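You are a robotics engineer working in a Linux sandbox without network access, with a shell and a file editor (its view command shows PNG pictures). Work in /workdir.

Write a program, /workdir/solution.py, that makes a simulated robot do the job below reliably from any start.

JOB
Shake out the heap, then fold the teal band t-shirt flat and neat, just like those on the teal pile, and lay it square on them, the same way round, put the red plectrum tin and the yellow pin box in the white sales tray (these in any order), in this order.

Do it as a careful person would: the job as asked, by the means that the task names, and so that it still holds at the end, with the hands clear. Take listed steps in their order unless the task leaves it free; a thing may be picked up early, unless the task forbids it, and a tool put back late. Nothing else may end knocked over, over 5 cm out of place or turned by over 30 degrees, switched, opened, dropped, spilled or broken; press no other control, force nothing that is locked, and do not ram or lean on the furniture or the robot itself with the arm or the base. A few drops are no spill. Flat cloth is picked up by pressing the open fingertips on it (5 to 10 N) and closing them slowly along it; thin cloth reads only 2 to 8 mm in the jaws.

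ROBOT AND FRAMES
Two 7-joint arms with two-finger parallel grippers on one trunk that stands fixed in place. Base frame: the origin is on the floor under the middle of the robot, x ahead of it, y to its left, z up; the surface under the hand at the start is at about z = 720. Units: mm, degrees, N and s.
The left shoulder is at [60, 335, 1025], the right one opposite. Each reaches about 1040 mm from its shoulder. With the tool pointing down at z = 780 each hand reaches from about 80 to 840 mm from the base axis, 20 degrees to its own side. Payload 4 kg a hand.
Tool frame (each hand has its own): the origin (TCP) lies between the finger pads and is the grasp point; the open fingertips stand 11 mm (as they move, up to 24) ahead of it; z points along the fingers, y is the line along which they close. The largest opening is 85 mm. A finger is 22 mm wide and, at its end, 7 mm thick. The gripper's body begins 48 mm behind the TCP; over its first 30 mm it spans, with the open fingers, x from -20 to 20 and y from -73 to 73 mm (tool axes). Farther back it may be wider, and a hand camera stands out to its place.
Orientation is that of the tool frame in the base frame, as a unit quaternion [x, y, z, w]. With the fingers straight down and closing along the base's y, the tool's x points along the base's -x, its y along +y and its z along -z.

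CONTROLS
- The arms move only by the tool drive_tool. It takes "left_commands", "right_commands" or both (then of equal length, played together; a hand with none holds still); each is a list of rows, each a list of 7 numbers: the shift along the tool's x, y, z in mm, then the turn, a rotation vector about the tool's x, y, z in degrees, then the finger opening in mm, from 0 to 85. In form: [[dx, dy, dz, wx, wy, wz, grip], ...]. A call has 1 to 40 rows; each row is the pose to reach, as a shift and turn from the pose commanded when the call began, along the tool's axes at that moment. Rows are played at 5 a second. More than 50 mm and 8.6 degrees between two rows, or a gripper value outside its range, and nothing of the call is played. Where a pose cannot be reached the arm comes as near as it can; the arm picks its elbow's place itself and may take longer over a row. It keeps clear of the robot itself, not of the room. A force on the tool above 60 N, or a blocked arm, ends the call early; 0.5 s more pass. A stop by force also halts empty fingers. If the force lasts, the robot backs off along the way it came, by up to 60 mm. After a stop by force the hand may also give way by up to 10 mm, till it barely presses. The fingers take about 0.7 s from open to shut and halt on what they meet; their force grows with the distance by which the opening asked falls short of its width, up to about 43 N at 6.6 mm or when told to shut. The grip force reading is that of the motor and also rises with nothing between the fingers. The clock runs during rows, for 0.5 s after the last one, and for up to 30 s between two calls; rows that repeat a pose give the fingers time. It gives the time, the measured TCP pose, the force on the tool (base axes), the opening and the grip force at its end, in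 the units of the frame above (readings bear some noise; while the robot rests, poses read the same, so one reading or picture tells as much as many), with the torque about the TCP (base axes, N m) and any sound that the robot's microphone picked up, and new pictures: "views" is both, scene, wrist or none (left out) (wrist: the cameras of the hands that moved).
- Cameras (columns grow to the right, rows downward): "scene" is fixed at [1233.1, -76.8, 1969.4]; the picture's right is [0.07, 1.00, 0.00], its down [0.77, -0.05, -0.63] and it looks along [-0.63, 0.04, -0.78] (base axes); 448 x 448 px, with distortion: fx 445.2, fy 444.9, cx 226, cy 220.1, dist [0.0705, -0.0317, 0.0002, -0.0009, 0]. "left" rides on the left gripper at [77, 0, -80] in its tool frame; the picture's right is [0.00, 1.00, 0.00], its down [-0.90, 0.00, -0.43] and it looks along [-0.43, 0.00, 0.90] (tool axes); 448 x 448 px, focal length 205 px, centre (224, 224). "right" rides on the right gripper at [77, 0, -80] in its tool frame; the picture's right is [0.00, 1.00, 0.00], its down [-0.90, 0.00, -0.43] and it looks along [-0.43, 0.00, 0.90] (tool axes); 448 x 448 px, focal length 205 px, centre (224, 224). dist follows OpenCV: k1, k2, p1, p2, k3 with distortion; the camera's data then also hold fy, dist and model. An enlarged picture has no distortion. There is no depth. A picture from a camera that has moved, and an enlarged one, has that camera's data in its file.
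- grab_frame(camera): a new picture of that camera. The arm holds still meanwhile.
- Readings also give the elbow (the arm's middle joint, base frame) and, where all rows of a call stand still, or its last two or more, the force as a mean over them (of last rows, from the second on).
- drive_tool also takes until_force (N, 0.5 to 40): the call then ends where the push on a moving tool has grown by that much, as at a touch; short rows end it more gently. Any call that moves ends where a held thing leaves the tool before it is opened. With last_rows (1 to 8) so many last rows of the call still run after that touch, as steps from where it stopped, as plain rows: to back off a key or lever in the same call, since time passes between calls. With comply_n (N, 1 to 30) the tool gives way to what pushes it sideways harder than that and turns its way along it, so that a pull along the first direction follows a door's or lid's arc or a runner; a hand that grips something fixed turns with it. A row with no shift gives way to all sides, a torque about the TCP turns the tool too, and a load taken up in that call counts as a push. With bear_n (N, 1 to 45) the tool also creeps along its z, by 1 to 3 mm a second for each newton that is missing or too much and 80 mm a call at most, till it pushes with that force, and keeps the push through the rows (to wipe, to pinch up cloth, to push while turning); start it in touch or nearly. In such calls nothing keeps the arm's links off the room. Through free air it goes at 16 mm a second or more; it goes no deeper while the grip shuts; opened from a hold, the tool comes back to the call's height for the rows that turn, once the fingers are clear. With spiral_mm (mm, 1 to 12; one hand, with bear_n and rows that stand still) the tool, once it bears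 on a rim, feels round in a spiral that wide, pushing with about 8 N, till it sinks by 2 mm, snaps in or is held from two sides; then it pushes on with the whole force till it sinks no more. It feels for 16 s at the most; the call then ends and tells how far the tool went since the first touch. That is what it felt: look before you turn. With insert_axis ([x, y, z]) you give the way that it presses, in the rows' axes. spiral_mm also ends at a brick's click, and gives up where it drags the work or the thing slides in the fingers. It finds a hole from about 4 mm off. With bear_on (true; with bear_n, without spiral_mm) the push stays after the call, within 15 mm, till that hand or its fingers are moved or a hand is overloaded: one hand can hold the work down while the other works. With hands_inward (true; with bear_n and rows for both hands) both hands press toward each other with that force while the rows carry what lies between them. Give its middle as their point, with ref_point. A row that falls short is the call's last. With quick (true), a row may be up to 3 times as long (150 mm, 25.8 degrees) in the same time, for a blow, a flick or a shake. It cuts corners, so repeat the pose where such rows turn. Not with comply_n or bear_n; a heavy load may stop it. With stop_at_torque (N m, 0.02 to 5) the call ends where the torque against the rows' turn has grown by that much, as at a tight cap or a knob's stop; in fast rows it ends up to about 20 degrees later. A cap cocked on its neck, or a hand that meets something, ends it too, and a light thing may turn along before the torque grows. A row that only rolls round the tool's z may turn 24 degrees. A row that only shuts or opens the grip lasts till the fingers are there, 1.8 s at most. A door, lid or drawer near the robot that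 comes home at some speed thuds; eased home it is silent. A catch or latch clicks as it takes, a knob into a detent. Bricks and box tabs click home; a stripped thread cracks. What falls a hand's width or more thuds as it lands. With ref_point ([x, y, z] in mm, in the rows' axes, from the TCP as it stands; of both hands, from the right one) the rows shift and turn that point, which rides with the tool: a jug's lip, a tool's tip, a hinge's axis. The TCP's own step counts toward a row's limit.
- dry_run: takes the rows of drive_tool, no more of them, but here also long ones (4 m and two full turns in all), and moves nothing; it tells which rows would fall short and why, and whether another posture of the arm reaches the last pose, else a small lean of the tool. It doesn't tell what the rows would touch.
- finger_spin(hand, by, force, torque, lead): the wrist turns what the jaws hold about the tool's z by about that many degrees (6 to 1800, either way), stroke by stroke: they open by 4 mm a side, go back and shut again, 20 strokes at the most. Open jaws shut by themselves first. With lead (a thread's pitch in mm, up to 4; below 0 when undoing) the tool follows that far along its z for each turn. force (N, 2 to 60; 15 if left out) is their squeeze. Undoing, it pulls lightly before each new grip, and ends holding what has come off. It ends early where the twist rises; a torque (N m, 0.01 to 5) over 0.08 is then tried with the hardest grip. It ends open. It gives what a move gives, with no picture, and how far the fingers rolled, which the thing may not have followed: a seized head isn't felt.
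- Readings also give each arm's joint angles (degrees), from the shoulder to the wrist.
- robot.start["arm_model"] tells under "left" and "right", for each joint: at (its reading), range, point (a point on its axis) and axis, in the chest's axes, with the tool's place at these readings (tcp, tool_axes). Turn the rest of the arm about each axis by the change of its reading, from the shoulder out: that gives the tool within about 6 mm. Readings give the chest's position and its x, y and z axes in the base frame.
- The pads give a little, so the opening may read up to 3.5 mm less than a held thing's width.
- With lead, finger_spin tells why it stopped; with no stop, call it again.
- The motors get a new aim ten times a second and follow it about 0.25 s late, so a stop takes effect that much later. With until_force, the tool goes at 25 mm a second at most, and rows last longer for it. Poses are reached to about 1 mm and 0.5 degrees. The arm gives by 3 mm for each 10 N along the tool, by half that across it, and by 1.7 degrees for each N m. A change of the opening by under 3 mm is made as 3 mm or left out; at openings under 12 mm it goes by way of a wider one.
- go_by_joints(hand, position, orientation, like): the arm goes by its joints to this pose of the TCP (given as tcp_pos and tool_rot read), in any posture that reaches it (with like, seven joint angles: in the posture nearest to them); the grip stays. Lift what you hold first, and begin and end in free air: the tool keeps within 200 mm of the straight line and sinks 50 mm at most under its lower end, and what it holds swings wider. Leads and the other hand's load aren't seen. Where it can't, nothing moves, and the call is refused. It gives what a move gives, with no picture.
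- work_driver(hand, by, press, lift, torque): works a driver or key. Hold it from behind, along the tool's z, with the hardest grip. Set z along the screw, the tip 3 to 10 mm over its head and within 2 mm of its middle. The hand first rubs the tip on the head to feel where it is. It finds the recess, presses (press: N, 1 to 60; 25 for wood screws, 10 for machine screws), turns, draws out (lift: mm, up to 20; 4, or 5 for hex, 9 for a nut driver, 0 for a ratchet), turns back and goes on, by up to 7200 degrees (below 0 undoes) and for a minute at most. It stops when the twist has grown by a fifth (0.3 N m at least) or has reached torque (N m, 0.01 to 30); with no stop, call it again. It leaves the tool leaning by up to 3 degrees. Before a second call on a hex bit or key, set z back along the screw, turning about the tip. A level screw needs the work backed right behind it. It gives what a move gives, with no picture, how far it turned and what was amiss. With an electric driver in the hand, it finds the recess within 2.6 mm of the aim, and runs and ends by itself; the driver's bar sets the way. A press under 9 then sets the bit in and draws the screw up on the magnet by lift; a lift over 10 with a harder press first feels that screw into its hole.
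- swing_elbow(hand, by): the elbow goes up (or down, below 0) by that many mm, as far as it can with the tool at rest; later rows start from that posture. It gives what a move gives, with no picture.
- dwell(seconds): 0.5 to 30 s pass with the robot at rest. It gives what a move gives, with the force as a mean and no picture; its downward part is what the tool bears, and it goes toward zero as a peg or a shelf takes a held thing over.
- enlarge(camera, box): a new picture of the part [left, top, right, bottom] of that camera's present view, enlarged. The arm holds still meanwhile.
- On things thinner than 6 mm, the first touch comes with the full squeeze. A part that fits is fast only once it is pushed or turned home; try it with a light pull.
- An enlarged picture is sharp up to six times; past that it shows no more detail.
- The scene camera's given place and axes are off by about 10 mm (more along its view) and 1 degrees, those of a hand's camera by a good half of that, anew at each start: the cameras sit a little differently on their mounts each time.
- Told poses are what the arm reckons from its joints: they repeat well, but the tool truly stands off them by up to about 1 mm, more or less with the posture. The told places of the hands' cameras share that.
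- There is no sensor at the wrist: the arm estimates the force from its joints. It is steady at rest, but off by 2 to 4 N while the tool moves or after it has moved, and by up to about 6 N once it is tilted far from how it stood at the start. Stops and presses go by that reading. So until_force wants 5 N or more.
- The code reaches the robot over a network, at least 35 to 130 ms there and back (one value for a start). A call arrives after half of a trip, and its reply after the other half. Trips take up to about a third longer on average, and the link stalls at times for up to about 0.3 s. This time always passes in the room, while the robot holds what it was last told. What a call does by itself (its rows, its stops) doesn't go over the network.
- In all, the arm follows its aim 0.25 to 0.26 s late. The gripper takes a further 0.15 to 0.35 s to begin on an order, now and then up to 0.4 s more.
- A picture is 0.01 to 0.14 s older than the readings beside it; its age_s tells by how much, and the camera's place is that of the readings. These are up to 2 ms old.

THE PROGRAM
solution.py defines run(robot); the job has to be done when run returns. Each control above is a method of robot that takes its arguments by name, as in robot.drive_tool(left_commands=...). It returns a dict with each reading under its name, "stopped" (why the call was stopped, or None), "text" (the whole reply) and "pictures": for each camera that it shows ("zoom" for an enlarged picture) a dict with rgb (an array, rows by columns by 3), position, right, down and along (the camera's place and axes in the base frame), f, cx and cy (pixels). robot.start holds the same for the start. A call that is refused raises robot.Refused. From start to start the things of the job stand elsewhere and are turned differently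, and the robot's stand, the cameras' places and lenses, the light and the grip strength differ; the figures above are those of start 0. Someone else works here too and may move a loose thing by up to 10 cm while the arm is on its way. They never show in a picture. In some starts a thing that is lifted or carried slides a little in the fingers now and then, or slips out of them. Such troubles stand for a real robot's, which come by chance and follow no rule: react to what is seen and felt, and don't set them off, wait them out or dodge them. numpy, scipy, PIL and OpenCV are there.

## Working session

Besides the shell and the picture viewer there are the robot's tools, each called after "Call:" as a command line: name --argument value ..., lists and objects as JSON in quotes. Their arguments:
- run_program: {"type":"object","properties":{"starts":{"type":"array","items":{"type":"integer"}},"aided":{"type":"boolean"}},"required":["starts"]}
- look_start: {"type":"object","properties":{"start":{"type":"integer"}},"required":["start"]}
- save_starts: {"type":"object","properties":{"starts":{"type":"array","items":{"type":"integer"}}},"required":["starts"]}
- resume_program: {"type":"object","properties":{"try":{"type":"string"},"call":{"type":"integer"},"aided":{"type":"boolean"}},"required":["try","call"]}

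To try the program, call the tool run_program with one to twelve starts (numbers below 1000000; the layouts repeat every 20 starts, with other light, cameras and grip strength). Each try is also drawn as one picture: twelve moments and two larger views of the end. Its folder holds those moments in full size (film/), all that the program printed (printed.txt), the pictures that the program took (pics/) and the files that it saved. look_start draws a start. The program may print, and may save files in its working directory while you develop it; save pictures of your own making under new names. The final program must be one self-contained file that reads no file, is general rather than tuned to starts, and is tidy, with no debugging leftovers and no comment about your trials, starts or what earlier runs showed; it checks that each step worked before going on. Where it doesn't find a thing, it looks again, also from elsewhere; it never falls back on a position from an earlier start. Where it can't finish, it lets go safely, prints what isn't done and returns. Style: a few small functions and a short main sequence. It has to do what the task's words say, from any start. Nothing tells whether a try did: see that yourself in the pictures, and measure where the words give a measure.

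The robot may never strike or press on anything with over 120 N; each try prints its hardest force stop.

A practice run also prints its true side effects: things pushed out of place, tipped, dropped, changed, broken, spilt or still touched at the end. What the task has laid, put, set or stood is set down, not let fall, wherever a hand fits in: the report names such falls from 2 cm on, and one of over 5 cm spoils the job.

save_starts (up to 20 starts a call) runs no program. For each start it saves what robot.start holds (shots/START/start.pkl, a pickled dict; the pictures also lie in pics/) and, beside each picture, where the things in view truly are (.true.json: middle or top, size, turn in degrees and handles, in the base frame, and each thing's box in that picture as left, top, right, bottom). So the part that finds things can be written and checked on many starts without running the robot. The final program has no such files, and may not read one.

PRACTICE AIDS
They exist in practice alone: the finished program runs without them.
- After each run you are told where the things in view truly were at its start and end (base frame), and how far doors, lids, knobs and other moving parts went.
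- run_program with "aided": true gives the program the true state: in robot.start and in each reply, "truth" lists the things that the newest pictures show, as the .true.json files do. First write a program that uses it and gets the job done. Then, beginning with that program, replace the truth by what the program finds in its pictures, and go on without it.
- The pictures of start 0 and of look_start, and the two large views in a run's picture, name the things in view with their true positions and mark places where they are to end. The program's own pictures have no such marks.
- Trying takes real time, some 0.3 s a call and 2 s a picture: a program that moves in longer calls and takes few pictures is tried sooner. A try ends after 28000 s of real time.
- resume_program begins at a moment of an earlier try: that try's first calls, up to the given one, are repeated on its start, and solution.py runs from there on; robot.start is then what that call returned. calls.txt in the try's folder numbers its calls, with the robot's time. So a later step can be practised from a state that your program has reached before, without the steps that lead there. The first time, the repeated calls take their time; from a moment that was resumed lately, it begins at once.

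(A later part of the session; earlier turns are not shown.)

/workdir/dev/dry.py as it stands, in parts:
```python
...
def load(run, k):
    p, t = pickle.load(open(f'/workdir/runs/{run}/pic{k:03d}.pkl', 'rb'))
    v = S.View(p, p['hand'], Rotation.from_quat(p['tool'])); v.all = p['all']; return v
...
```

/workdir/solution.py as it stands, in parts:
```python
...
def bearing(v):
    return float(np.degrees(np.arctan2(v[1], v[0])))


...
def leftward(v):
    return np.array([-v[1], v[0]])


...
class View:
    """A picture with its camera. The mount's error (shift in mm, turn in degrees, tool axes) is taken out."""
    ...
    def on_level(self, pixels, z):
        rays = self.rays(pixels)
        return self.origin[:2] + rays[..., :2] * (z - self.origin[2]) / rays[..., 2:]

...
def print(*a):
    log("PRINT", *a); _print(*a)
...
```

```bash
cd /workdir && cat dev/steps.py; cat dev/build.sh; cat dev/force.py; cat dev/dbg.py
```

```text
ROUNDED_EDGES = np.array([5.0, 9.0])
ATTEMPTS = 8


class Pile:
    """The pile of folded shirts and the board that it lies on; home is where the board was at first."""

    def __init__(self, job, hand, near):
        self.hand, guess = hand, job.bench.z + 100
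        view = self.look(job, near, guess)
        self.top = feel_top(job.arms, hand, teal_top(view, near, guess, job.bench.ahead)[0].origin, guess)
        self.frame, flat_part = teal_top(view, near, self.top, job.bench.ahead)
        self.board, self.board_size = board_under(view, self.frame, job.bench)
        self.size, self.home, self.added = flat_part + ROUNDED_EDGES, self.board.origin, 0

    def look(self, job, near, z):
        job.arms.move({OTHER[self.hand]: job.rest(OTHER[self.hand])})
        return look_down(job.eyes, at(near - 30 * job.bench.ahead, z - 30), job.bench.left, 240, [self.hand])[0]

    def outline(self, job):
        """The frame and size of the pile as it is seen from above now."""
        return teal_top(self.look(job, self.frame.origin, self.top), self.frame.origin, self.top + self.added, self.frame.axis)

    def note(self, frame):
        """Notes that the pile is now there, and the board with it."""
        self.frame, self.board = frame, Frame(self.board.origin + frame.origin - self.frame.origin, self.board.axis)

    def floor(self, bench, place):
        """The height of the board or the table, whichever is under that place."""
        return bench.z + BOARD_HEIGHT * (np.abs(self.board.local(place)) < self.board_size / 2 + 12).all()


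def board_shift(job):
    """The least push of the board that brings the pile within reach of both hands."""
    pile, hand = job.pile.frame, OTHER[job.pile.hand]
    grip, shoulder = pile.spot(55, 62 * SIDE[hand]), job.arms.shoulder[hand][:2]
    across = bearing(SIDE[hand] * pile.left)
    way = heading(across + np.clip(wrap(bearing(SIDE[hand] * job.bench.left) + 20 * SIDE[hand] - across), -20, 20))
    if np.linalg.norm(grip - shoulder) < 975:
        return NOWHERE
    return way * min(range(0, 400, 10), key=lambda far: max(np.linalg.norm(grip + far * way - shoulder), 960))


def creep(arms, hand, place, force):
    """Moves the hand slowly toward place until it meets that force. Tells whether it did."""
    p = arms.pose(hand)
    spots = np.linspace(p.place, place, int(np.linalg.norm(place - p.place) / 8) + 2)[1:]
    return arms.play({hand: [Pose(spot, p.yaw, p.lean, p.grip) for spot in spots]}, until_force=force)["stopped"]


def push_board(job, shift):
    """Slides the board by shift, with the shut fingers against its side."""
    arms, pile, hand, way = job.arms, job.pile, job.pile.hand, unit(shift)
    normal = pile.board.left * np.sign(pile.board.left @ way)
    start = job.bench.above(pile.board.spot(10, 0) - way * (pile.board_size[1] / 2 + 40) / (way @ normal), 12)
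    tilt = 10 * (arms.outward(hand, start) @ normal) * normal
    leans = [arms.least_lean(hand, start + at(far, 0), pile.board.axis, tilt) for far in (NOWHERE, shift + 50 * way)]
    if any(lean is None for lean in leans):
        raise Trouble("the board is out of reach")
    lean, yaw = max(leans, key=np.linalg.norm), arms.easy_yaw(hand, start)
    yaw += wrap(bearing(normal) - yaw)
    arms.move({hand: [Pose(at(arms.place(hand), job.bench.z + 220)), *[Pose(start + [0, 0, rise], yaw, lean, 0) for rise in (200, 35)]],
               OTHER[hand]: job.rest(OTHER[hand])})
    felt = not creep(arms, hand, start, 10) and creep(arms, hand, start + at(70 * way, 0), 6)
    slid = felt and not creep(arms, hand, arms.place(hand) + at(shift, 0), 35)
    arms.move({hand: [Pose(arms.place(hand) - at(back * normal, -rise), None, lean) for back, rise in ((25, 0), (35, 200))]})
    if not slid:
        raise Trouble("the board would not slide")
    pile.note(Frame(pile.frame.origin + shift, pile.frame.axis))
    pile.note(pile.outline(job)[0])


def return_board(job):
    """Slides the board back to where it was."""
    for _ in range(3):
        shift, left = job.pile.home - job.pile.board.origin, job.pile.board.left
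        across = left * (left @ shift)
        if np.linalg.norm(across) < 20:
            return
        push_board(job, across + (shift - across) * min(1, 0.5 * np.linalg.norm(across) / np.linalg.norm(shift - across)))


def stack(job, packet, size):
    """Lays the folded shirt on the pile; a board that is too far off is first slid nearer."""
    pile, shift = job.pile, board_shift(job)
    if shift.any():
        aside = -SIDE[pile.hand] * job.bench.left
        lack = 275 - (packet.origin - pile.frame.origin - shift) @ aside
        if lack > 0:
            goal = Frame(packet.origin + (lack + 20) * aside, packet.axis)
            carry(job, packet, size, goal, job.bench.z)
            packet, size = find_packet(job, goal)
        push_board(job, shift)
    else:
        pile.note(pile.outline(job)[0])
    goal = pile.frame
    carry(job, packet, size, goal, pile.top)
    pile.added = 15
    pile.frame, outline = pile.outline(job)
    overhang = np.abs(goal.local(pile.frame.origin)) + (outline - pile.size) / 2
    if overhang.max() > 22 or abs(wrap(bearing(pile.frame.axis) - bearing(goal.axis))) > 8:
        raise Trouble("the shirt does not lie square on the pile")


def find_thing(job, name, near):
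    """The frame of a small thing, from a look at where it is expected or from wider looks round that."""
    pile = job.pile
    for along, side, radius in ((0, 0, 130), (0, 110, 190), (0, -110, 190), (-60, 0, 220), (110, 0, 220), (0, 0, 260)):
        target = job.bench.above(near + along * pile.board.axis + side * pile.board.left, BOARD_HEIGHT + 15)
        with suppress(Trouble):
            view = look_down(job.eyes, target, pile.board.left, radius, [pile.hand])[0]
            if frame := spot_thing(name, view, near, pile.floor(job.bench, near)):
                return spot_thing(name, view, frame.origin, pile.floor(job.bench, frame.origin)) or frame
    raise Trouble(f"the {name} is not in sight")


def grip_pose(job, place, height, closing, opening):
    """Fingers that close along that line and lean toward the pile, so that the camera stays clear of it."""
    ahead = leftward(closing) * np.sign(leftward(closing) @ job.pile.board.axis)
    return Pose(at(place, job.pile.floor(job.bench, place) + height), job.arms.easy_yaw(job.pile.hand, place, closing), 22 * ahead, opening)


def check_thing(job, name):
    if abs(job.arms.opening(job.pile.hand) - SIZES[name][1] + 1) > 4:
        raise Trouble(f"the {name} is not in the fingers")


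def take_thing(job, name, frame, tray):
    """Grips the thing, a little off its middle where the tray leaves the finger little room."""
    arms, hand, width = job.arms, job.pile.hand, SIZES[name][1]
    along = tray.local(frame.origin)[0]
    offset = np.sign(along) * np.clip((20 + (SIZES[TRAY][0] + width) / 2 - abs(along)) / 2, 0, 4)
    pose = grip_pose(job, frame.origin + offset * tray.axis, 7, job.pile.board.left if name == TIN else frame.left, width + 12)
    arms.move({hand: [Pose(pose.place + [0, 0, rise], pose.yaw, pose.lean, pose.grip) for rise in (90, 25)]})
    if creep(arms, hand, pose.place, 8) and arms.place(hand)[2] > pose.place[2] + 6:
        raise Trouble(f"the fingers met something at the {name}")
    arms.move({hand: [Pose(grip=width - 8)] * 4})
    check_thing(job, name)


def lay_in_tray(job, name, tray, end):
    """Carries the thing low over the rim to that end of the tray and sets it down by touch."""
    arms, hand = job.arms, job.pile.hand
    pose = grip_pose(job, tray.spot(end * (47 - SIZES[name][1] / 2), 0), TRAY_FLOOR + 7, tray.axis, None)
    high = max(pose.place[2] + 22, arms.place(hand)[2] + 8)
    arms.move({hand: [Pose(at(arms.place(hand), high), None, arms.pose(hand).lean, step=20), Pose(at(pose.place, high), pose.yaw, pose.lean, step=30)]})
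    check_thing(job, name)
    creep(arms, hand, pose.place - [0, 0, 4], 6)


def release(job):
    """Sets down what the fingers hold, opens them a little and lifts them away."""
    arms, hand = job.arms, job.pile.hand
    if arms.opening(hand) > arms.grip[hand] + 3 and arms.reading[hand + "_ft_force"][2] < 4:
        creep(arms, hand, at(arms.place(hand), job.pile.floor(job.bench, arms.place(hand)) + 3), 6)
    p = arms.pose(hand)
    arms.move({hand: [Pose(grip=min(85, arms.opening(hand) + 8))] * 4 + [Pose(p.place + [0, 0, rise], None, p.lean, step=30) for rise in (30, 110)]})


def in_tray(name, thing, tray):
    return (np.abs(tray.local(thing.origin)) < np.array(SIZES[TRAY][:2]) / 2 - SIZES[name][1] / 2 + 2).all()


def fill_tray(job):
    """Puts the tin at the tray's far end and the box at the other, each until it is seen to lie there."""
    near = dict.fromkeys((TRAY, TIN, BOX), job.pile.board.spot(-130, 0))
    for _ in range(8):
        seen = {name: find_thing(job, name, place) for name, place in near.items()}
        near = {name: frame.origin for name, frame in seen.items()}
        missing = [name for name in (TIN, BOX) if not in_tray(name, seen[name], seen[TRAY])]
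        if not missing:
            return
        name = missing[0]
        end = -np.sign(seen[TRAY].local(near[BOX if name == TIN else TIN])[0])
        try:
            take_thing(job, name, find_thing(job, name, near[name]), seen[TRAY])
            lay_in_tray(job, name, seen[TRAY], end)
            near[name] = near[TRAY]
        except Trouble as trouble:
            print(f"Trying again, as {trouble}.")
        release(job)
    raise Trouble("the tin and the box are not both in the tray")


# ---------------------------------------------------------------- the job

def shirt_onto_pile(job):
    """Shakes out, folds and stacks the shirt; where that fails it begins again, allowing a little more each time."""
    for attempt in range(ATTEMPTS):
        try:
            if attempt:
                with suppress(Trouble):
                    return_board(job)
                take_again(job)
            else:
                take_heap(job)
            shake_out(job, 540 if attempt else 340)
            return stack(job, *fold(job, lay_flat(job), min(0.85 + 0.04 * attempt, 1.1)))
        except Trouble as trouble:
            print(f"The shirt has to be begun again, as {trouble}.")
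            set_down(job)
    raise Trouble("the shirt is not folded and on the pile")


def run(robot):
    try:
        job = Job(Arms(robot))
    except Trouble as trouble:
        print(f"Nothing is done: {trouble}.")
        return
    for step in (shirt_onto_pile, return_board, fill_tray):
        try:
            step(job)
        except Trouble as trouble:
            print(f"Not done: {trouble}.")
            set_down(job)
    job.withdraw()
cd /workdir/dev; cat motion.py vision.py calib.py survey1.py survey2.py survey3.py shape.py cloth.py things.py steps.py $* > ../solution.py


_DONE = []
_lfh = lay_from_hem
def lay_from_hem(job, hem, crosswise=1):
    if not _DONE and not job.far_hand:
        _DONE.append(1); return turn_round(job, hem)
    return _lfh(job, hem, crosswise)
def _stop(out, job):
    if not job.far_hand: raise SystemError("stop")
after("lay_flat", _stop)
after("draw_nearer", lambda out, job, *a: (log("drawn", out), snap(job)))
after("lift_by_hem", lambda out, job, *a: None)
ATTEMPTS = 1
def fill_tray(job): pass
_run2 = run
def run(robot):
    try: _run2(robot)
    except SystemError: pass


# ---- development aids ----
import time as _time, pickle as _pickle, traceback as _tb
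_T0 = _time.time(); _LOG = open("log.txt", "w"); _print = print; SCENE = {}; JOB = []
def log(*a):
    _print(*a, file=_LOG, flush=True)
def print(*a):
    log("PRINT", *a); _print(*a)
def truth(r, name="teal band t-shirt"):
    for x in r.get("truth") or []:
        if x["name"] == name: return x
class Spy:
    def __init__(s, robot):
        s.r = robot; s.start = dict(robot.start); s.Refused = robot.Refused; s.n = 0; s.last = dict(robot.start); s.seen = []
        if "arm_model" in s.start and all(h in s.start.get("pictures", {}) for h in ("left", "right", "scene")): SCENE["view"] = View(s.start["pictures"]["scene"])
        else:
            p = dict(f=205.1, cx=224., cy=224., rgb=np.zeros((448, 448, 3)))
            s.start.update({"arm_model": {"left": {"point": [0, [60, 335, 0]]}, "right": {"point": [0, [60, -335, 0]]}}, "pictures": {"left": p, "right": p}})
    def __getattr__(s, name):
        f = getattr(s.r, name)
        def call(**kw):
            try: r = f(**kw)
            except s.Refused as e: log("REFUSED", name, e); raise
            s.n += 1; s.last.update(r)
            t = truth(r); s.seen += r.get('truth') or []
            who = "/".join(x.name for x in _tb.extract_stack() if x.filename.endswith("solution.py") and x.name not in ("call", "move", "play", "run", "move_both", "<lambda>", "<listcomp>", "<dictcomp>", "retry", "shirt_onto_pile", "close_up", "look_down", "__init__", "wrapped", "<module>"))
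            if name in ("grab_frame", "enlarge"):
                for c, p in r["pictures"].items():
                    p = dict(p, hand=kw["camera"], tool=s.last.get(kw["camera"] + "_tool_rot"), all=r.get("truth"), who=who, mount=JOB[0].eyes.mount.get(kw["camera"]) if JOB else None)
                    _pickle.dump((p, t), open(f"pic{s.n:03d}.pkl", "wb"))
                log(f"#{s.n} {name} {kw.get('camera')}", *([t["own_corners"], t["neck"], t["lies_open"], t["top_z"]] if t else ["-", "-"]), "@" + who)
            else:
                hs = [h for h in ("left", "right") if h + "_commands" in kw or kw.get("hand") == h] or ["left", "right"]
                extra = [l for l in r["text"].split("\n") if not l.startswith(("left_", "right_", "chest", "time_s", "left joints", "right joints", "stops so far"))]
                n = max([len(kw.get(h + "_commands", [])) for h in hs])
                log(f"#{s.n} t={r['time_s']} real={_time.time()-_T0:.0f} n={n}", *[f"{h[0]} {r[h+'_tcp_pos']} F{r[h+'_ft_force']} o={r[h+'_opening']} q={[round(q) for q in r[h+'_joint angles']]}" for h in hs], *["!" + e for e in extra if e], "@" + who)
            return r
        return call
def snap(job, target=None, radius=290):
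    target = job.bench.above(job.work.spot(215, 0), 20) if target is None else target
    v = SCENE["view"]; c = v.pixels(target); r = min(220, int(radius * v.focal / np.linalg.norm(target - v.origin)))
    x, y = np.clip(c - r, 0, 448 - 2 * r).astype(int).tolist()
    job.arms.robot.enlarge(camera="scene", box=[x, y, x + 2 * r, y + 2 * r])
def flat(o):
    return {k: ("F", v.origin, v.axis) if isinstance(v, Frame) else v for k, v in o.__dict__.items() if k not in ("arms", "eyes", "bench", "pile", "outline", "grid", "gaps")}
def dump(job):
    _pickle.dump((flat(job), flat(job.bench), flat(job.pile), job.eyes.mount, SCENE["view"].picture | {"rgb": None}), open("bench.pkl", "wb"))
def restore(arms, text):
    import zlib, base64
    j, b, p, mount, scene = _pickle.loads(zlib.decompress(base64.b64decode(text)))
    if "board" not in p:
        p.setdefault("board_size", np.array([320, p.get("board_width", 0)])); f = Frame(*p["frame"][1:]); p["board"] = ("F", f.spot(*p["board_middle"]), f.axis); p["home"] = p["board"][1]; p["added"] = 0
    def make(cls, d):
        o = cls.__new__(cls); o.__dict__.update({k: Frame(*v[1:]) if isinstance(v, tuple) and v[0] == "F" else v for k, v in d.items()}); return o
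    job = make(Job, j); job.arms, job.eyes, job.bench, job.pile, job.outline = arms, Eyes(arms), make(Bench, b), make(Pile, p), None
    job.eyes.mount = mount; b = job.bench; b.grid = Grid(b.origin + 400 * b.ahead, 700, b.ahead, 4)
    taken = morph(b.things, cv2.MORPH_CLOSE, 10) | b.board; b.gaps = (ndimage.distance_transform_edt(~taken) - ndimage.distance_transform_edt(taken)) * 4
    SCENE["view"] = View(scene); JOB[:] = [job]; dump(job)
    return job
def side_view(job, target, radius=140, hand="left"):
    arms = job.arms; left = SIDE[hand] * job.bench.left
    lean = -50 * left; place = target + at(230 * left, 30 if target[2] < 780 else 10)
    try:
        arms.move({hand: [Pose(place + [0, 0, 150], arms.easy_yaw(hand, place, job.bench.ahead), lean), Pose(place, None, lean)]})
        job.eyes.close_up(hand, target, radius)
    except Trouble as t: log("no side view", t)
def after(name, hook):
    real = globals()[name]
    def wrapped(*a, **k):
        out = real(*a, **k); hook(out, *a, **k); return out
    globals()[name] = wrapped
_init = Job.__init__
def _job_init(job, arms):
    _init(job, arms); JOB[:] = [job]; dump(job); p = job.pile
    log("table", round(job.bench.z, 1), job.bench.origin.round(), round(bearing(job.bench.ahead), 1), "work", job.work.origin.round(),
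        "pile", p.frame.origin.round(), round(bearing(p.frame.axis), 1), p.size.round(), round(p.top, 1), "board", p.board.origin.round(), p.board_size.round(), "shift", board_shift(job).round())
Job.__init__ = _job_init
after("box_round", lambda out, *a: log("box", out[0].origin.round(), round(bearing(out[0].axis), 1), out[1].round()))
after("find_thing", lambda out, job, name, *a: log("found", name, out.origin.round(1), round(bearing(out.axis))))
after("lies_flat", lambda out, o, f: log("flat", out, f.origin.round(), round(bearing(f.axis), 1), "print", o.print_shows))
_hem = Outline.hem
def _hem2(o, way):
    out = _hem(o, way); log("likeness", round(out[0], 2), way.round()); return out
Outline.hem = _hem2
def widths(job, f):
    a, b = f.local(job.outline.points).T
    log("widths", [(k, round(b[abs(a - k) < 6].max(initial=0)), round(b[abs(a - k) < 6].min(initial=0))) for k in (30, 100, 170, 250, 330, 400)], round(a.min()), round(a.max()))
after("pinch_sides", lambda out, *a: log("pinched", [v.round() for v in out.values()]))
_fih = fold_in_half
def fold_in_half(job, f, *a):
    widths(job, f); return _fih(job, f, *a)
after('untidiness', lambda out, *a: log('untidy', round(out, 2)))
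after('shake', lambda out, job, hands, way: snap(job, job.bench.above(job.work.spot(130, 0), 220), 330) if len(hands) > 1 else None)
after("carry", lambda out, job, p, s, goal, top: (job.arms.move({h: job.rest(h) for h in HANDS}), snap(job, at(goal.origin, top), 170), side_view(job, at(goal.origin, top + 15), 130) if top > 750 else None))
after("teal_top", lambda out, *a: log("top", out[0].origin.round(), round(bearing(out[0].axis), 1), out[1].round()))
ATTEMPTS = 3
_run = run
def run(robot):
    _run(Spy(robot))
```

```bash
cd /workdir && cp dev/old/solution_045.py solution.py && ls -d */ && ls tries 2>/dev/null | tail -20; ls shots/16 shots/16/pics 2>/dev/null; cat dev/show.py; cat dev/lg.py; cat dev/state.py; cat dev/dry.py
```

```text
__pycache__/
dev/
pics/
runs/
shots/
start0/
tmp/
v/
shots/16:
pics
start.pkl

shots/16/pics:
000_left.json
000_left.png
000_left.true.json
000_right.json
000_right.png
000_right.true.json
000_scene.json
000_scene.png
000_scene.true.json
"""show.py RUN [cols] [size] [first]: scene snaps as they are, left pictures from above."""
import sys, re, pickle, numpy as np, cv2, os
sys.path.insert(0, '/workdir/dev'); import vis
runs = sys.argv[1].split(','); cols, size, first = [int(a) for a in sys.argv[2:5]] + [4, 400, 0][len(sys.argv[2:5]):]; ims = []
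pat = sys.argv[5] if len(sys.argv) > 5 else ''
for run in runs:
  mine = []
  for l in open(f'/workdir/runs/{run}/log.txt'):
    m = re.match(r'#(\d+) enlarge (\w+)', l)
    if not m or not re.search(pat, l.split('@')[-1]): continue
    k, cam = int(m.group(1)), m.group(2); raw = cam == 'scene' or 'side_view' in l
    if cam == 'right' and not raw and 'find' not in l or cam == 'right' and 'find_packet' in l: continue
    p, t = pickle.load(open(f'/workdir/runs/{run}/pic{k:03d}.pkl', 'rb'))
    if raw or not t: im = cv2.resize(p['rgb'], (size, size), interpolation=cv2.INTER_AREA)
    else:
        c = t['centre']; half = 280 if "find" not in l else 170; cell = 2 * half / size
        im = cv2.resize(vis.top(p, c, half, cell, c[2]), (size, size))
        for j, q in enumerate(t['own_corners'] + [t['neck']]):
            px = (int((c[1] + half - q[1]) / cell), int((c[0] + half - q[0]) / cell)); cv2.circle(im, px, 2, (255, 0, 255), -1)
        cv2.line(im, (5, size - 6), (5 + int(50 / cell), size - 6), (255, 255, 255), 1)
    cv2.putText(im, f"{run} #{k} top {t['top_z'] if t else ''}", (3, 12), 0, .4, (255, 255, 0), 1); mine.append(im)
  ims += mine[first:]
if os.path.exists('/workdir/v/b.png'): os.remove('/workdir/v/b.png')
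vis.grid(ims, cols, '/workdir/v/b.png')
import sys, re
f, a = sys.argv[1], int(sys.argv[2]) if len(sys.argv) > 2 else 0
b = int(sys.argv[3]) if len(sys.argv) > 3 else 999; k = 0
for l in open(f'/workdir/runs/{f}/log.txt'):
    m = re.match(r'#(\d+)', l); k = int(m.group(1)) if m else k
    if not a <= k <= b: continue
    l = re.sub(r' real=\d+', '', l.strip()); l = re.sub(r'(\d\d)\.\d+', r'\1', l).replace(', ', ',')
    if 'q' not in sys.argv[4:]: l = re.sub(r' q=\[[^\]]*\]', '', l)
    if re.match(r'#\d+ (enlarge|grab)', l) and 'c' not in sys.argv[4:]: l = ' '.join(l.split()[:3] + l.split()[-2:])
    print(l[:330])
import sys, zlib, base64
S = [base64.b64encode(zlib.compress(open(f'/workdir/runs/{r}/bench.pkl','rb').read())).decode() for r in sys.argv[1:]]
open('/workdir/dev/_state.py','w').write('STATES = %r\n' % S)
"""Runs the sequence on the kinematic stand-in with made-up outlines."""
import sys, os, pickle, numpy as np, cv2, traceback
sys.path[:0] = ['/workdir/dev', '/workdir']; os.chdir('/workdir/tmp')
import fake, solution as S
from scipy.spatial.transform import Rotation
def load(run, k):
    p, t = pickle.load(open(f'/workdir/runs/{run}/pic{k:03d}.pkl', 'rb'))
    v = S.View(p, p['hand'], Rotation.from_quat(p['tool'])); v.all = p['all']; return v
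real = dict(S.__dict__); J0 = S.Job.__init__
def callers(): return [f.name for f in traceback.extract_stack()]
class F2(fake.Fake):
    def drive_tool(s, **kw):
        r = fake.Fake.drive_tool(s, **kw); c = callers(); r['stopped'] = None
        for h in S.HANDS:
            r[h + '_ft_force'] = [0, 0, 8]
            if kw.get(h + '_commands') and s.held and 'fill_tray' in c: s.st[h + '_opening'] = r[h + '_opening'] = max(r[h + '_opening'], s.held - 1)
        if 'feel_top' in c and 'until_force' in kw: r['stopped'] = 'touch'
        if 'push_board' in c and kw.get('until_force') == 6: r['stopped'] = 'touch'
        return r
for n in [int(a) for a in sys.argv[1:]] or [0, 1, 2, 3, 5, 7, 9, 13, 15, 16, 18, 19]:
    R = F2(n); R.held = 0; V = {k: load(f'006_start{n}', k) for k in (7, 9, 17, 18, 19, 20)}
    th = V[7].all + V[9].all; R.st['truth'] = th
    T = lambda m: max((t for t in th if t['name'] == m), key=lambda t: t['centre'][2])
    fr = lambda t, d=90: S.Frame(t['centre'][:2], S.heading(t['yaw'] + d))
    heap = np.array(T('teal band t-shirt')['centre'][:2]); state = dict(k=0, moved=np.zeros(2), put={})
    def survey(arms, eyes, start):
        S.mount_errors = lambda *a: eyes.mount; S.shared_marks = lambda *a: ()
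        ne, to = S.near_edge, S.things_on_table
        S.near_edge = lambda v, h, p, t: ne([V[17], V[19]], h, p, t); S.things_on_table = lambda v, *a: to([V[k] for k in (17, 18, 19, 20)], *a)
        try: return real['survey'](arms, eyes, start)
        finally: S.near_edge, S.things_on_table = ne, to
    S.survey = survey
    S.feel_top = lambda a, h, p, g: (real['feel_top'](a, h, p, g), 720. if g < 750 else 808.)[1]
    P = fr(T('folded teal t-shirt'))
    S.teal_top = lambda *a: (S.Frame(P.spot(-7, 0) + state['moved'], P.axis), np.array([207., 176.]))
    S.board_under = lambda *a: (fr(T('black merch board')), np.array([320., 268.]))
    def push(job, shift): state['moved'] = state['moved'] + shift; real['push_board'](job, shift)
    S.push_board = push
    S.spot_thing = lambda name, *a: state['put'].get(name) or fr(T(name), 0 if name == S.TRAY else 90)
    def take(job, name, *a): R.held = S.SIZES[name][1]; real['take_thing'](job, name, *a)
    def lay(job, name, tray, end, *a): real['lay_in_tray'](job, name, tray, end, *a); R.held = 0; state['put'][name] = S.Frame(tray.spot(end * 28, 0), tray.axis); print('   ', name, tray.spot(end * 28, 0).round())
    S.take_thing, S.lay_in_tray = take, lay
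    jobs = []
    def init(s, *a): jobs.append(s); J0(s, *a)
    S.Job.__init__ = init
    def outline(s, views, bench, middle, height=3):
        job = jobs[-1]; s.grid = S.Grid(middle, 480, bench.ahead); F = job.work; c = callers()
        circle = lambda c, r: np.array([c + r * S.heading(a) for a in range(0, 360, 20)])
        rect = lambda a0, a1, w, F=F: F.spot(np.array([a0, a1, a1, a0]), np.array([w, w, -w, -w]))
        s.print_shows = False
        if 'take_heap' in c: poly = circle(heap, 90)
        elif 'string_out' in c: poly = circle(middle, 100)
        elif 'lay_by_far_hand' in c: poly = F.spot(*(S.SHIRT - ((S.SHIRT[:, :1] > 400) & (S.SHIRT[:, 1:] > 100)) * [110, 20]).T)
        elif 'lay_flat' in c:
            state['k'] += 1; poly = F.spot(*S.SHIRT.T) if state['k'] > 1 else F.spot(*(S.SHIRT * [.8, 1] + [50, 0]).T)
        elif 'find_packet' in c: poly = rect(-108, 108, 92, S.Frame(middle, F.axis)); s.print_shows = True; s.print = middle + np.outer(np.linspace(-80, 0, 50), F.axis)
        elif 'fold_sides' in c: state['f'] = state.get('f', 0) + 1; poly = rect(-10, 420, 92) if state['f'] > 1 else F.spot(*(S.SHIRT * np.where(S.SHIRT[:, :1] > 400, [1, .5], 1)).T)
        else: poly = F.spot(*S.SHIRT.T)
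        m = np.zeros(s.grid.points.shape[:2], 'u1'); cv2.fillPoly(m, [s.grid.cells(poly)[:, ::-1].round().astype('i4')], 1)
        s.mask = m > 0; s.points = s.free = s.grid.points[s.mask]
        s.inside = 2 * (S.ndimage.distance_transform_edt(s.mask) - S.ndimage.distance_transform_edt(~s.mask))
    S.Outline.__init__ = outline
    def loud(s, *a): Exception.__init__(s, *a); print('   TROUBLE', *a, '/'.join(callers()[1:-1]))
    S.Trouble.__init__ = loud
    try:
        S.run(R); j = jobs[-1]; print(n, 'done t', round(R.t), 'work', j.work.origin.round(), round(S.bearing(j.work.axis) - S.bearing(j.bench.ahead)), j.far_hand, 'depth', j.bench.depth(j.work.origin).round(), 'shift', S.board_shift(j).round())
        if n == 16:  # MAP
            b = j.bench; im = np.dstack([b.things * 255, b.board * 255, (b.depth(b.grid.points) > 0) * 90]).astype('u1'); im = cv2.resize(im, None, fx=2, fy=2, interpolation=0)
            cv2.polylines(im, [(2 * b.grid.cells(j.work.spot(*S.SHIRT.T)))[:, ::-1].round().astype('i4')], True, (255, 255, 0))
            for h in S.HANDS:
                c = tuple((2 * b.grid.cells(j.arms.shoulder[h][:2]))[::-1].round().astype(int).tolist()); cv2.circle(im, c, 978 // 2, (255, 0, 255)); cv2.circle(im, c, 107, (255, 0, 255))
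            cv2.imwrite('/workdir/v/a.png', im[::-1, ::-1, ::-1]); print([S.farthest(j, j.work, h, 143, 999) for h in S.HANDS], S.nearest(j, j.work, 143, -200), S.nearest(j, j.work, 79, -200))
    except Exception as e: print(n, traceback.format_exc(limit=-3))
```

```bash
cd /workdir && sh dev/build.sh && python dev/dry.py 16; cp dev/old/solution_045.py solution.py; python - <<'E'
import cv2, json
a=cv2.imread('/workdir/v/a.png'); s=cv2.resize(cv2.imread('/workdir/shots/16/pics/000_scene.png'),(700,700))
import numpy as np
cv2.imwrite('/workdir/v/b.png', np.hstack([s,a]))
for t in json.load(open('/workdir/shots/16/pics/000_scene.true.json')):
    print(t if isinstance(t,str) else {k:t[k] for k in t if k in('name','centre','size','yaw')})
E
```

```text
   TROUBLE the left hand does not reach the cloth run/shirt_onto_pile/lay_flat/lay_from_hem/lift_by_hem/pinch_pose/loud
The shirt has to be begun again, as the left hand does not reach the cloth.
The folded shirt measures 217 x 187 mm, those on the pile 212 x 185 mm.
    red plectrum tin [ -38. -895.]
    yellow pin box [  -6. -849.]
16 done t 291 work [ 220. -504.] 20 right depth 45.0 shift [151. 327.]
[np.float64(312.50705177949015), np.float64(726.2829012746812)] -14.96781548522938 -7.840247345311752
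time_s
things
```

View /workdir/v/b.png

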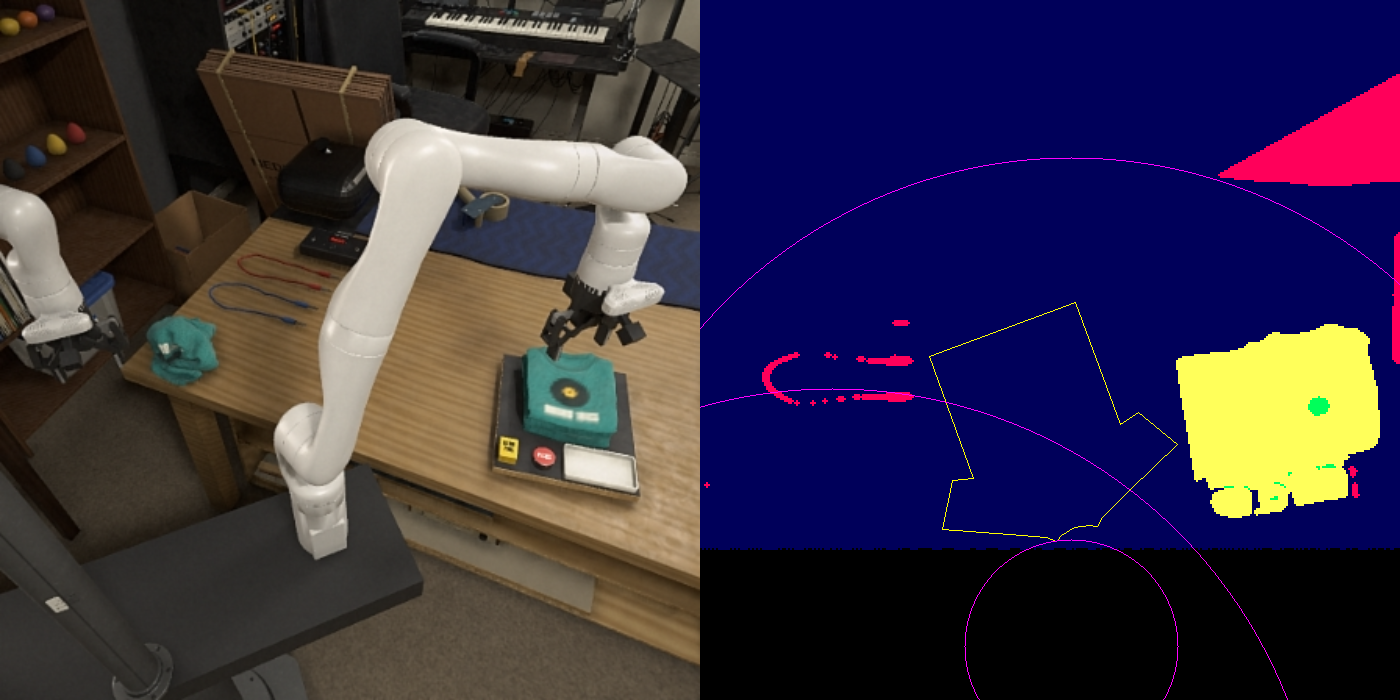

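```bash
cd /workdir && python - <<'E'
import pickle, numpy as np, sys, json
import solution as S, cv2
st=pickle.load(open('shots/16/start.pkl','rb')); p=st['pictures']['scene']
j=json.load(open('shots/16/pics/000_scene.json')); print(j)
v=S.View(p)
J,B,P,m,sc=pickle.load(open('runs/046_start16/bench.pkl','rb'))
o,a=B['origin'],B['ahead']; l=S.leftward(a); print(o,S.bearing(a),J['work'],{k:P[k] for k in P})
def loc(q): return ((q-o)@a).round(), ((q-o)@l).round()
K=np.array([[j['fx'] if 'fx' in j else p['f'],0,p['cx']],[0,j.get('fy',p['f']),p['cy']],[0,0,1]]); D=np.array(j.get('dist',[0]*5))
for name,px,z in (('plat corner',(375,463),740),('plat corner2',(422,578),740),('plat front',(250,495),740),('edge',(380,452),720),('edge',(130,372),720),('base',(325,545),740),('cable',(297,322),720),('cable',(313,307),720),('cable',(330,275),720)):
    u=cv2.undistortPoints(np.array([[px]],float)*448/700,K,D,P=K)[0,0]
    q=v.on_level(u,z); print(name,q.round(),loc(q))
for t in json.load(open('shots/16/pics/000_scene.true.json'))['things']: print(t['name'],t['centre'],loc(np.array(t['centre'][:2])),t.get('size'),t.get('yaw'))
E
python dev/lg.py 046_start16 40 90 c | cut -c1-260; python dev/lg.py 046_start36 0 0;  python dev/lg.py 046_start36 40 90 c | cut -c1-200
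```

```text
{'position': [-425.6, -229.4, 1724.2], 'right': [-0.3645, -0.9312, 0.0], 'down': [-0.6701, 0.2623, -0.6943], 'along': [0.6466, -0.2531, -0.7196], 'f': 360.7, 'cx': 226.0, 'cy': 220.1, 'fy': 360.5, 'dist': [0.0705, -0.0317, 0.0002, -0.0009, 0], 'model': 'radial', 'age_s': 0.022}
[ 225.50323256 -439.3498207 ] -44.83948438788357 ('F', array([ 229.2071355 , -499.44375636]), array([ 0.9074882 , -0.42007756])) {'hand': 'right', 'top': np.float64(808.2780447356232), 'frame': ('F', array([ 139.97463644, -913.47767551]), array([ 0.82075572, -0.57127931])), 'board': ('F', array([ 114.53120922, -895.76801681]), array([ 0.82075572, -0.57127931])), 'board_size': array([316.32653061, 265.30612245]), 'size': array([213.79511927, 185.52019848]), 'home': array([ 114.53120922, -895.76801681]), 'added': 0}
plat corner [ 131. -496.] (np.float64(-27.0), np.float64(-107.0))
plat corner2 [-107. -483.] (np.float64(-205.0), np.float64(-265.0))
plat front [ 154. -246.] (np.float64(-187.0), np.float64(87.0))
edge [ 162. -521.] (np.float64(13.0), np.float64(-103.0))
edge [579. -65.] (np.float64(-13.0), np.float64(514.0))
base [   9. -347.] (np.float64(-219.0), np.float64(-87.0))
cable [ 599. -478.] (np.float64(292.0), np.float64(236.0))
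cable [ 638. -534.] (np.float64(359.0), np.float64(223.0))
cable [ 746. -621.] (np.float64(497.0), np.float64(238.0))
teal band t-shirt [641.0, -167.0, 751.0] (np.float64(103.0), np.float64(486.0)) None None
red plectrum tin [33.0, -784.0, 758.0] (np.float64(107.0), np.float64(-380.0)) [42.0, 42.0, 20.0] -126.0
#40 t=68 n=10 l [366,-460,1290] F[0.0,-1.2,-1.5] o=4.0 @shake_out/string_out/shake
#41 t=71 n=13 l [669,-175,768] F[-0.2,-0.8,0.1] o=4.0 @shake_out/string_out
#42 t=73 n=6 r [402,-439,1012] F[-0.6,-1.0,0.4] o=85 @shake_out/string_out/look
#43 enlarge right [[414,-367,749],[424,-466,722],[343,-456,724],[682,-187,727]] [475,-309,750] 0.37 759 @shake_out/string_out/look
#44 t=75 n=5 r [337,-434,750] F[0.0,-1.4,1.6] o=36 @shake_out/string_out/pinch_tips/pinch
#45 t=77 n=3 r [337,-435,746] F[0.5,-1.2,2.4] o=36 @shake_out/string_out/pinch_tips/pinch
#46 t=78 n=3 r [338,-435,744] F[-0.7,-0.5,8.4] o=36 @shake_out/string_out/pinch_tips/pinch
#47 t=81 n=9 r [338,-435,746] F[0.8,-0.4,7.7] o=4.0 @shake_out/string_out/pinch_tips/pinch
#48 t=83 n=10 l [451,-359,1139] F[-0.4,-1.1,-1.9] o=4.0 r [272,-746,1140] F[0.2,0.4,-0.5] o=4.0 @shake_out/spread
#49 t=87 n=10 l [451,-359,1141] F[-1.2,-1.7,-1.7] o=4.0 r [272,-748,1140] F[-1.0,-0.5,-0.6] o=4.0 @shake_out/spread/shake
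#50 enlarge scene [[379,-429,809],[279,-702,824],[270,-753,1106],[461,-391,1112]] [381,-572,1020] 0.2 1137 @shake_out/spread/snap
#51 t=91 n=12 l [355,-324,801] F[-1.3,-1.0,0.0] o=4.0 r [176,-710,803] F[0.1,0.9,0.2] o=4.0 @shake_out/spread
#52 t=94 n=6 l [356,-322,875] F[-2.2,-1.7,-0.9] o=36 r [176,-710,878] F[0.0,0.0,-2.3] o=36 @shake_out/spread/let_go
#53 t=98 n=9 l [510,450,1126] F[0.2,0.0,0.2] o=84 r [495,-931,1121] F[-0.1,0.9,0.1] o=85 @shake_out/spread/let_go/ease
#54 t=102 n=0 r [498,-930,1120] F[-1.3,0.1,-0.1] o=85 @shake_out/spread/let_go/ease/untwist
#55 t=106 n=9 l [413,-352,1074] F[-1.6,0.7,-0.2] o=84 r [274,-648,1066] F[-0.3,-0.2,0.6] o=85 @lay_flat/look
#56 enlarge left [[571,-476,729],[459,-759,726],[167,-726,721],[338,-298,693]] [334,-546,726] 0.72 749 @lay_flat/look
#57 enlarge right [[571,-476,729],[459,-759,726],[167,-726,721],[338,-298,693]] [334,-546,726] 0.72 749 @lay_flat/look
likeness 1.01 [-1.  0.]
flat False [ 199. -500.] -20 print False
#58 t=110 n=4 l [530,-475,742] F[-1.8,0.2,0.3] o=36 r [451,-740,745] F[-1.0,-0.8,-0.2] o=36 @lay_flat/lay_from_hem/lay_from_hem/lift_by_hem/pinch
#59 t=112 n=3 l [531,-478,742] F[-3.3,3.0,4.5] o=36 r [450,-740,744] F[1.2,-0.8,8.5] o=36 @lay_flat/lay_from_hem/lay_from_hem/lift_by_hem/pinch
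#60 t=115 n=9 l [531,-483,742] F[-3.7,0.8,8.3] o=4.0 r [450,-739,746] F[0.9,2.7,10] o=4.8 @lay_flat/lay_from_hem/lay_from_hem/lift_by_hem/pinch
#61 t=117 n=3 l [489,-458,863] F[-2.0,-3.8,-3.2] o=4.0 r [393,-717,860] F[0.9,0.4,0.0] o=4.8 @lay_flat/lay_from_hem/lay_from_hem/lift_by_hem
#62 t=119 n=1 l [489,-459,861] F[-2.5,-1.5,-2.0] o=4.0 r [393,-717,860] F[1.0,0.3,0.0] o=4.8 @lay_flat/lay_from_hem/lay_from_hem/lift_by_hem/arrive
#63 t=119 n=1 l [484,-459,869] F[-0.6,-1.6,-1.4] o=4.0 r [394,-718,866] F[1.1,0.5,-0.5] o=4.8 @lay_flat/lay_from_hem/lay_from_hem/lift_by_hem/arrive
#64 t=122 n=7 l [385,-410,1215] F[-2.0,-4.3,-0.4] o=4.0 r [278,-664,1222] F[0.3,1.4,0.5] o=4.8 @lay_flat/lay_from_hem/lay_from_hem
#65 t=124 n=10 l [386,-411,1215] F[-1.3,-2.6,-1.5] o=4.0 r [278,-664,1221] F[0.8,1.3,0.6] o=4.8 @lay_flat/lay_from_hem/lay_from_hem/shake
#66 enlarge scene [[402,-425,1187],[290,-674,1209],[281,-698,871],[409,-401,878]] [322,-524,813] 0.16 1215 @lay_flat/lay_from_hem/lay_from_hem/snap
#67 t=128 n=15 l [424,-432,960] F[-1.0,-2.1,-1.0] o=4.0 r [316,-687,962] F[0.6,1.8,-0.7] o=4.8 @lay_flat/lay_from_hem/lay_from_hem
#68 t=131 n=12 l [544,-511,752] F[-1.1,-2.2,-2.3] o=4.0 r [553,-799,764] F[-0.7,1.4,0.9] o=4.8 @lay_flat/lay_from_hem/lay_from_hem/lay_by_far_hand
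#69 t=133 n=6 l [544,-509,819] F[-1.8,-0.4,-4.2] o=36 r [553,-799,839] F[-0.7,-1.6,-0.6] o=36 @lay_flat/lay_from_hem/lay_from_hem/lay_by_far_hand/let_go
#70 t=136 n=5 l [411,-354,1072] F[-0.6,-0.2,0.5] o=85 r [274,-649,1065] F[-0.4,-1.1,0.2] o=85 @lay_flat/lay_from_hem/lay_from_hem/lay_by_far_hand/look
#71 enlarge left [[579,-516,740],[568,-816,726],[261,-728,721],[366,-425,721]] [225,-527,722] 0.84 751 @lay_flat/lay_from_hem/lay_from_hem/lay_by_far_hand/look
#72 enlarge right [[579,-516,740],[568,-816,726],[261,-728,721],[366,-425,721]] [225,-527,722] 0.84 751 @lay_flat/lay_from_hem/lay_from_hem/lay_by_far_hand/look
#73 t=139 n=9 l [510,453,1124] F[-2.0,-0.7,-1.1] o=85 @lay_flat/lay_from_hem/lay_from_hem/lay_by_far_hand/pinch
#74 t=141 n=5 r [558,-499,748] F[-0.8,-0.4,1.6] o=36 @lay_flat/lay_from_hem/lay_from_hem/lay_by_far_hand/pinch
#75 t=142 n=3 r [558,-501,747] F[-0.7,-0.5,6.7] o=36 @lay_flat/lay_from_hem/lay_from_hem/lay_by_far_hand/pinch
#76 t=146 n=9 r [558,-501,748] F[-1.1,0.0,8.9] o=4.0 @lay_flat/lay_from_hem/lay_from_hem/lay_by_far_hand/pinch
#77 t=149 n=8 r [665,-552,756] F[-0.5,-0.4,0.0] o=4.0 @lay_flat/lay_from_hem/lay_from_hem/lay_by_far_hand
#78 t=151 n=6 r [665,-553,832] F[-0.3,0.1,0.0] o=36 @lay_flat/lay_from_hem/lay_from_hem/lay_by_far_hand/let_go
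#79 t=154 n=9 l [413,-353,1071] F[-1.9,-0.8,-1.5] o=85 r [273,-649,1065] F[0.5,-1.0,-1.0] o=84 @lay_flat/look
#80 enlarge left [[689,-578,741],[578,-840,726],[305,-687,721],[507,-424,721]] [343,-474,722] 0.81 748 @lay_flat/look
#81 enlarge right [[689,-578,741],[578,-840,726],[305,-687,721],[507,-424,721]] [343,-474,722] 0.81 748 @lay_flat/look
likeness 0.97 [-1.  0.]
flat False [ 342. -476.] -37 print False
PRINT The shirt has to be begun again,as the left hand does not reach the cloth.
#82 t=158 n=5 l [410,-352,1139] F[-2.8,-0.6,-2.2] o=50 r [271,-645,1134] F[-1.7,0.7,-1.8] o=49 @set_down
#83 t=162 n=10 l [514,452,1120] F[-1.6,0.3,0.7] o=85 r [498,-930,1121] F[-1.2,0.6,-0.3] o=84 @set_down/withdraw
PRINT Not done: the shirt is not folded and on the pile.
#84 t=165 n=5 l [509,452,1190] F[-0.6,-1.2,-0.5] o=50 r [497,-928,1190] F[0.0,-0.3,0.0] o=49 @set_down
#85 t=166 n=3 l [511,452,1123] F[-2.0,-1.7,-1.0] o=85 r [498,-930,1121] F[0.1,1.1,0.8] o=84 @set_down/withdraw
#86 t=168 n=2 l [511,453,1123] F[-3.1,-1.1,-0.4] o=85 r [498,-930,1117] F[-1.5,0.2,-1.0] o=84 @withdraw
#40 t=69 n=9 l [366,-493,745] F[-0.8,-0.3,8.0] o=5.2 @shake_out/string_out/pinch_tips/pinch
#41 t=72 n=9 l [361,-471,1284] F[-2.6,-1.0,0.5] o=3.2 r [499,-894,1121] F[-5.8,0.4,-1.4] o=85 @shake_out/string_out
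#42 t=75 n=10 l [361,-471,1284] F[-2.1,0.4,-1.2] o=3.2 @shake_out/string_out/shake
#43 t=78 n=13 l [667,-187,767] F[-0.9,0.7,0.4] o=3.2 @shake_out/string_out
#44 t=80 n=6 r [398,-446,1014] F[-3.7,-0.8,-1.1] o=85 @shake_out/string_out/look
#45 enlarge right [[400,-356,755],[412,-491,723],[364,-471,726],[676,-206,730]] [469,-316,749] 0.34 770 @shake_out/string_out/look
#46 t=83 n=6 r [364,-448,749] F[-3.2,-1.7,-1.4] o=36 @shake_out/string_out/pinch_tips/pinch
#47 t=84 n=3 r [365,-450,745] F[-3.3,-2.3,9.2] o=37 @shake_out/string_out/pinch_tips/pinch
#48 t=88 n=9 r [365,-450,746] F[-3.7,-2.0,6.7] o=4.4 @shake_out/string_out/pinch_tips/pinch
#49 t=90 n=10 l [450,-370,1136] F[-1.6,-1.2,0.5] o=3.2 r [276,-737,1139] F[-3.0,1.5,-2.2] o=4.4 @shake_out/spread
#50 t=94 n=10 l [450,-370,1137] F[-3.8,0.1,0.4] o=3.2 r [275,-736,1139] F[-4.0,-0.7,-2.1] o=4.4 @shake_out/spread/shake
#51 enlarge scene [[373,-410,799],[277,-700,815],[260,-729,1107],[458,-404,1114]] [333,-584,1097] 0.22 1134 @shake_out/spread/snap
#52 t=98 n=12 l [358,-330,802] F[-0.5,0.0,-0.6] o=3.2 r [179,-697,803] F[-4.2,-0.9,-1.3] o=4.4 @shake_out/spread
#53 t=101 n=6 l [358,-331,878] F[0.0,0.6,1.5] o=36 r [177,-697,877] F[-3.2,-2.0,-3.0] o=36 @shake_out/spread/let_go
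#54 t=104 n=4 l [407,-340,1108] F[1.0,0.0,0.6] o=85 r [271,-645,1065] F[-4.4,-2.7,-2.9] o=85 @lay_flat/look
#55 enlarge left [[586,-473,722],[462,-768,726],[147,-707,721],[373,-339,736]] [216,-529,736] 0.72 759 @lay_flat/look
#56 enlarge right [[586,-473,722],[462,-768,726],[147,-707,721],[373,-339,736]] [216,-529,736] 0.72 759 @lay_flat/look
likeness 1.01 [-1.  0.]
flat False [ 215. -503.] -20 print False
#57 t=107 n=5 l [544,-476,748] F[-3.1,-0.9,0.9] o=36 r [454,-745,748] F[-4.2,-2.0,-1.6] o=36 @lay_flat/lay_from_hem/lay_from_hem/lift_by_hem/pinch
#58 t=108 n=3 l [546,-477,742] F[-3.6,1.4,3.3] o=36 r [451,-743,743] F[-1.3,-2.4,8.1] o=36 @lay_flat/lay_from_hem/lay_from_hem/lift_by_hem/pinch
#59 t=111 n=9 l [547,-482,742] F[-4.5,-1.9,4.8] o=4.0 r [451,-740,745] F[-4.3,3.7,11] o=4.0 @lay_flat/lay_from_hem/lay_from_hem/lift_by_hem/pinch
#60 t=113 n=3 l [501,-457,858] F[-3.5,-1.0,0.5] o=4.0 r [393,-718,855] F[-3.7,1.9,-2.3] o=4.0 @lay_flat/lay_from_hem/lay_from_hem/lift_by_hem
#61 t=114 n=1 l [503,-457,860] F[-2.8,-2.2,0.1] o=4.0 r [394,-718,856] F[-3.7,2.3,-2.5] o=4.0 @lay_flat/lay_from_hem/lay_from_hem/lift_by_hem/arrive
#62 t=114 n=1 l [501,-458,869] F[-2.0,-2.6,0.2] o=4.0 r [396,-718,865] F[-4.5,-0.2,-3.1] o=3.6 @lay_flat/lay_from_hem/lay_from_hem/lift_by_hem/arrive
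#63 t=116 n=7 l [393,-406,1215] F[-2.8,-3.3,-0.7] o=3.6 r [273,-664,1221] F[-1.3,2.7,-1.7] o=4.0 @lay_flat/lay_from_hem/lay_from_hem
#64 t=119 n=10 l [393,-407,1216] F[-3.3,-1.7,0.4] o=3.6 r [273,-665,1220] F[-3.7,1.1,-1.7] o=4.0 @lay_flat/lay_from_hem/lay_from_hem/shake
#65 enlarge scene [[409,-411,1182],[290,-689,1198],[268,-687,872],[414,-403,877]] [316,-530,818] 0.16 1215 @lay_flat/lay_from_hem/lay_from_hem/snap
#66 t=123 n=15 l [423,-428,961] F[-3.3,-0.7,-0.2] o=3.6 r [308,-688,963] F[-1.8,1.1,-0.5] o=3.6 @lay_flat/lay_from_hem/lay_from_hem
#67 t=126 n=12 l [544,-510,750] F[-1.8,-2.7,2.1] o=3.6 r [547,-804,761] F[-4.0,2.1,-0.1] o=3.6 @lay_flat/lay_from_hem/lay_from_hem/lay_by_far_hand
#68 t=129 n=6 l [544,-510,824] F[-2.2,-0.3,0.5] o=35 r [546,-805,838] F[-5.5,-0.9,-1.4] o=35 @lay_flat/lay_from_hem/lay_from_hem/lay_by_far_hand/let_go
#69 t=132 n=5 l [409,-339,1105] F[-1.0,2.4,1.2] o=85 r [274,-646,1066] F[-4.1,-0.6,-1.7] o=84 @lay_flat/lay_from_hem/lay_from_hem/lay_by_far_hand/look
#70 enlarge left [[575,-511,733],[566,-804,728],[248,-695,721],[369,-415,721]] [216,-539,722] 0.83 750 @lay_flat/lay_from_hem/lay_from_hem/lay_by_far_hand/look
#71 enlarge right [[575,-511,733],[566,-804,728],[248,-695,721],[369,-415,721]] [216,-539,722] 0.83 750 @lay_flat/lay_from_hem/lay_from_hem/lay_by_far_hand/look
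#72 t=136 n=9 l [512,451,1124] F[-0.8,0.1,-0.1] o=85 @lay_flat/lay_from_hem/lay_from_hem/lay_by_far_hand/pinch
#73 t=138 n=5 r [552,-502,748] F[-5.2,-1.0,1.3] o=36 @lay_flat/lay_from_hem/lay_from_hem/lay_by_far_hand/pinch
#74 t=139 n=3 r [552,-503,746] F[-6.5,-1.1,7.6] o=37 @lay_flat/lay_from_hem/lay_from_hem/lay_by_far_hand/pinch
#75 t=142 n=9 r [553,-504,748] F[-6.6,-2.8,8.3] o=6.4 @lay_flat/lay_from_hem/lay_from_hem/lay_by_far_hand/pinch
#76 t=144 n=8 r [669,-554,755] F[-4.8,0.3,0.6] o=4.4 @lay_flat/lay_from_hem/lay_from_hem/lay_by_far_hand
#77 t=147 n=6 r [669,-555,830] F[-4.4,1.0,-2.4] o=36 @lay_flat/lay_from_hem/lay_from_hem/lay_by_far_hand/let_go
#78 t=150 n=9 l [411,-337,1110] F[-1.5,0.0,0.2] o=85 r [275,-644,1067] F[-3.9,-1.8,-2.4] o=85 @lay_flat/look
#79 enlarge left [[695,-572,730],[587,-831,728],[317,-646,721],[509,-416,721]] [341,-481,722] 0.8 750 @lay_flat/look
#80 enlarge right [[695,-572,730],[587,-831,728],[317,-646,721],[509,-416,721]] [341,-481,722] 0.8 750 @lay_flat/look
likeness 0.96 [-1.  0.]
flat False [ 342. -481.] -35 print False
PRINT The shirt has to be begun again,as the left hand does not reach the cloth.
#81 t=153 n=5 l [407,-335,1175] F[-1.5,0.4,1.3] o=50 r [272,-643,1137] F[-2.8,-1.1,0.0] o=50 @set_down
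#82 t=156 n=10 l [513,451,1123] F[-0.9,0.5,-0.4] o=85 r [496,-895,1122] F[-4.1,-0.5,-0.8] o=85 @set_down/withdraw
PRINT Not done: the shirt is not folded and on the pile.
#83 t=159 n=5 l [508,451,1190] F[0.0,0.4,-0.9] o=50 r [496,-892,1191] F[-3.4,0.1,-0.7] o=50 @set_down
#84 t=161 n=3 l [511,453,1122] F[-1.9,0.8,0.9] o=85 r [499,-893,1121] F[-3.6,-1.3,-1.4] o=85 @set_down/withdraw
#85 t=163 n=2 l [511,452,1125] F[-0.8,0.8,0.6] o=85 r [499,-894,1121] F[-4.0,-1.8,-0.4] o=85 @withdrawTraceback (most recent call last):
  File "<stdin>", line 13, in <module>
KeyError: 'centre'
```

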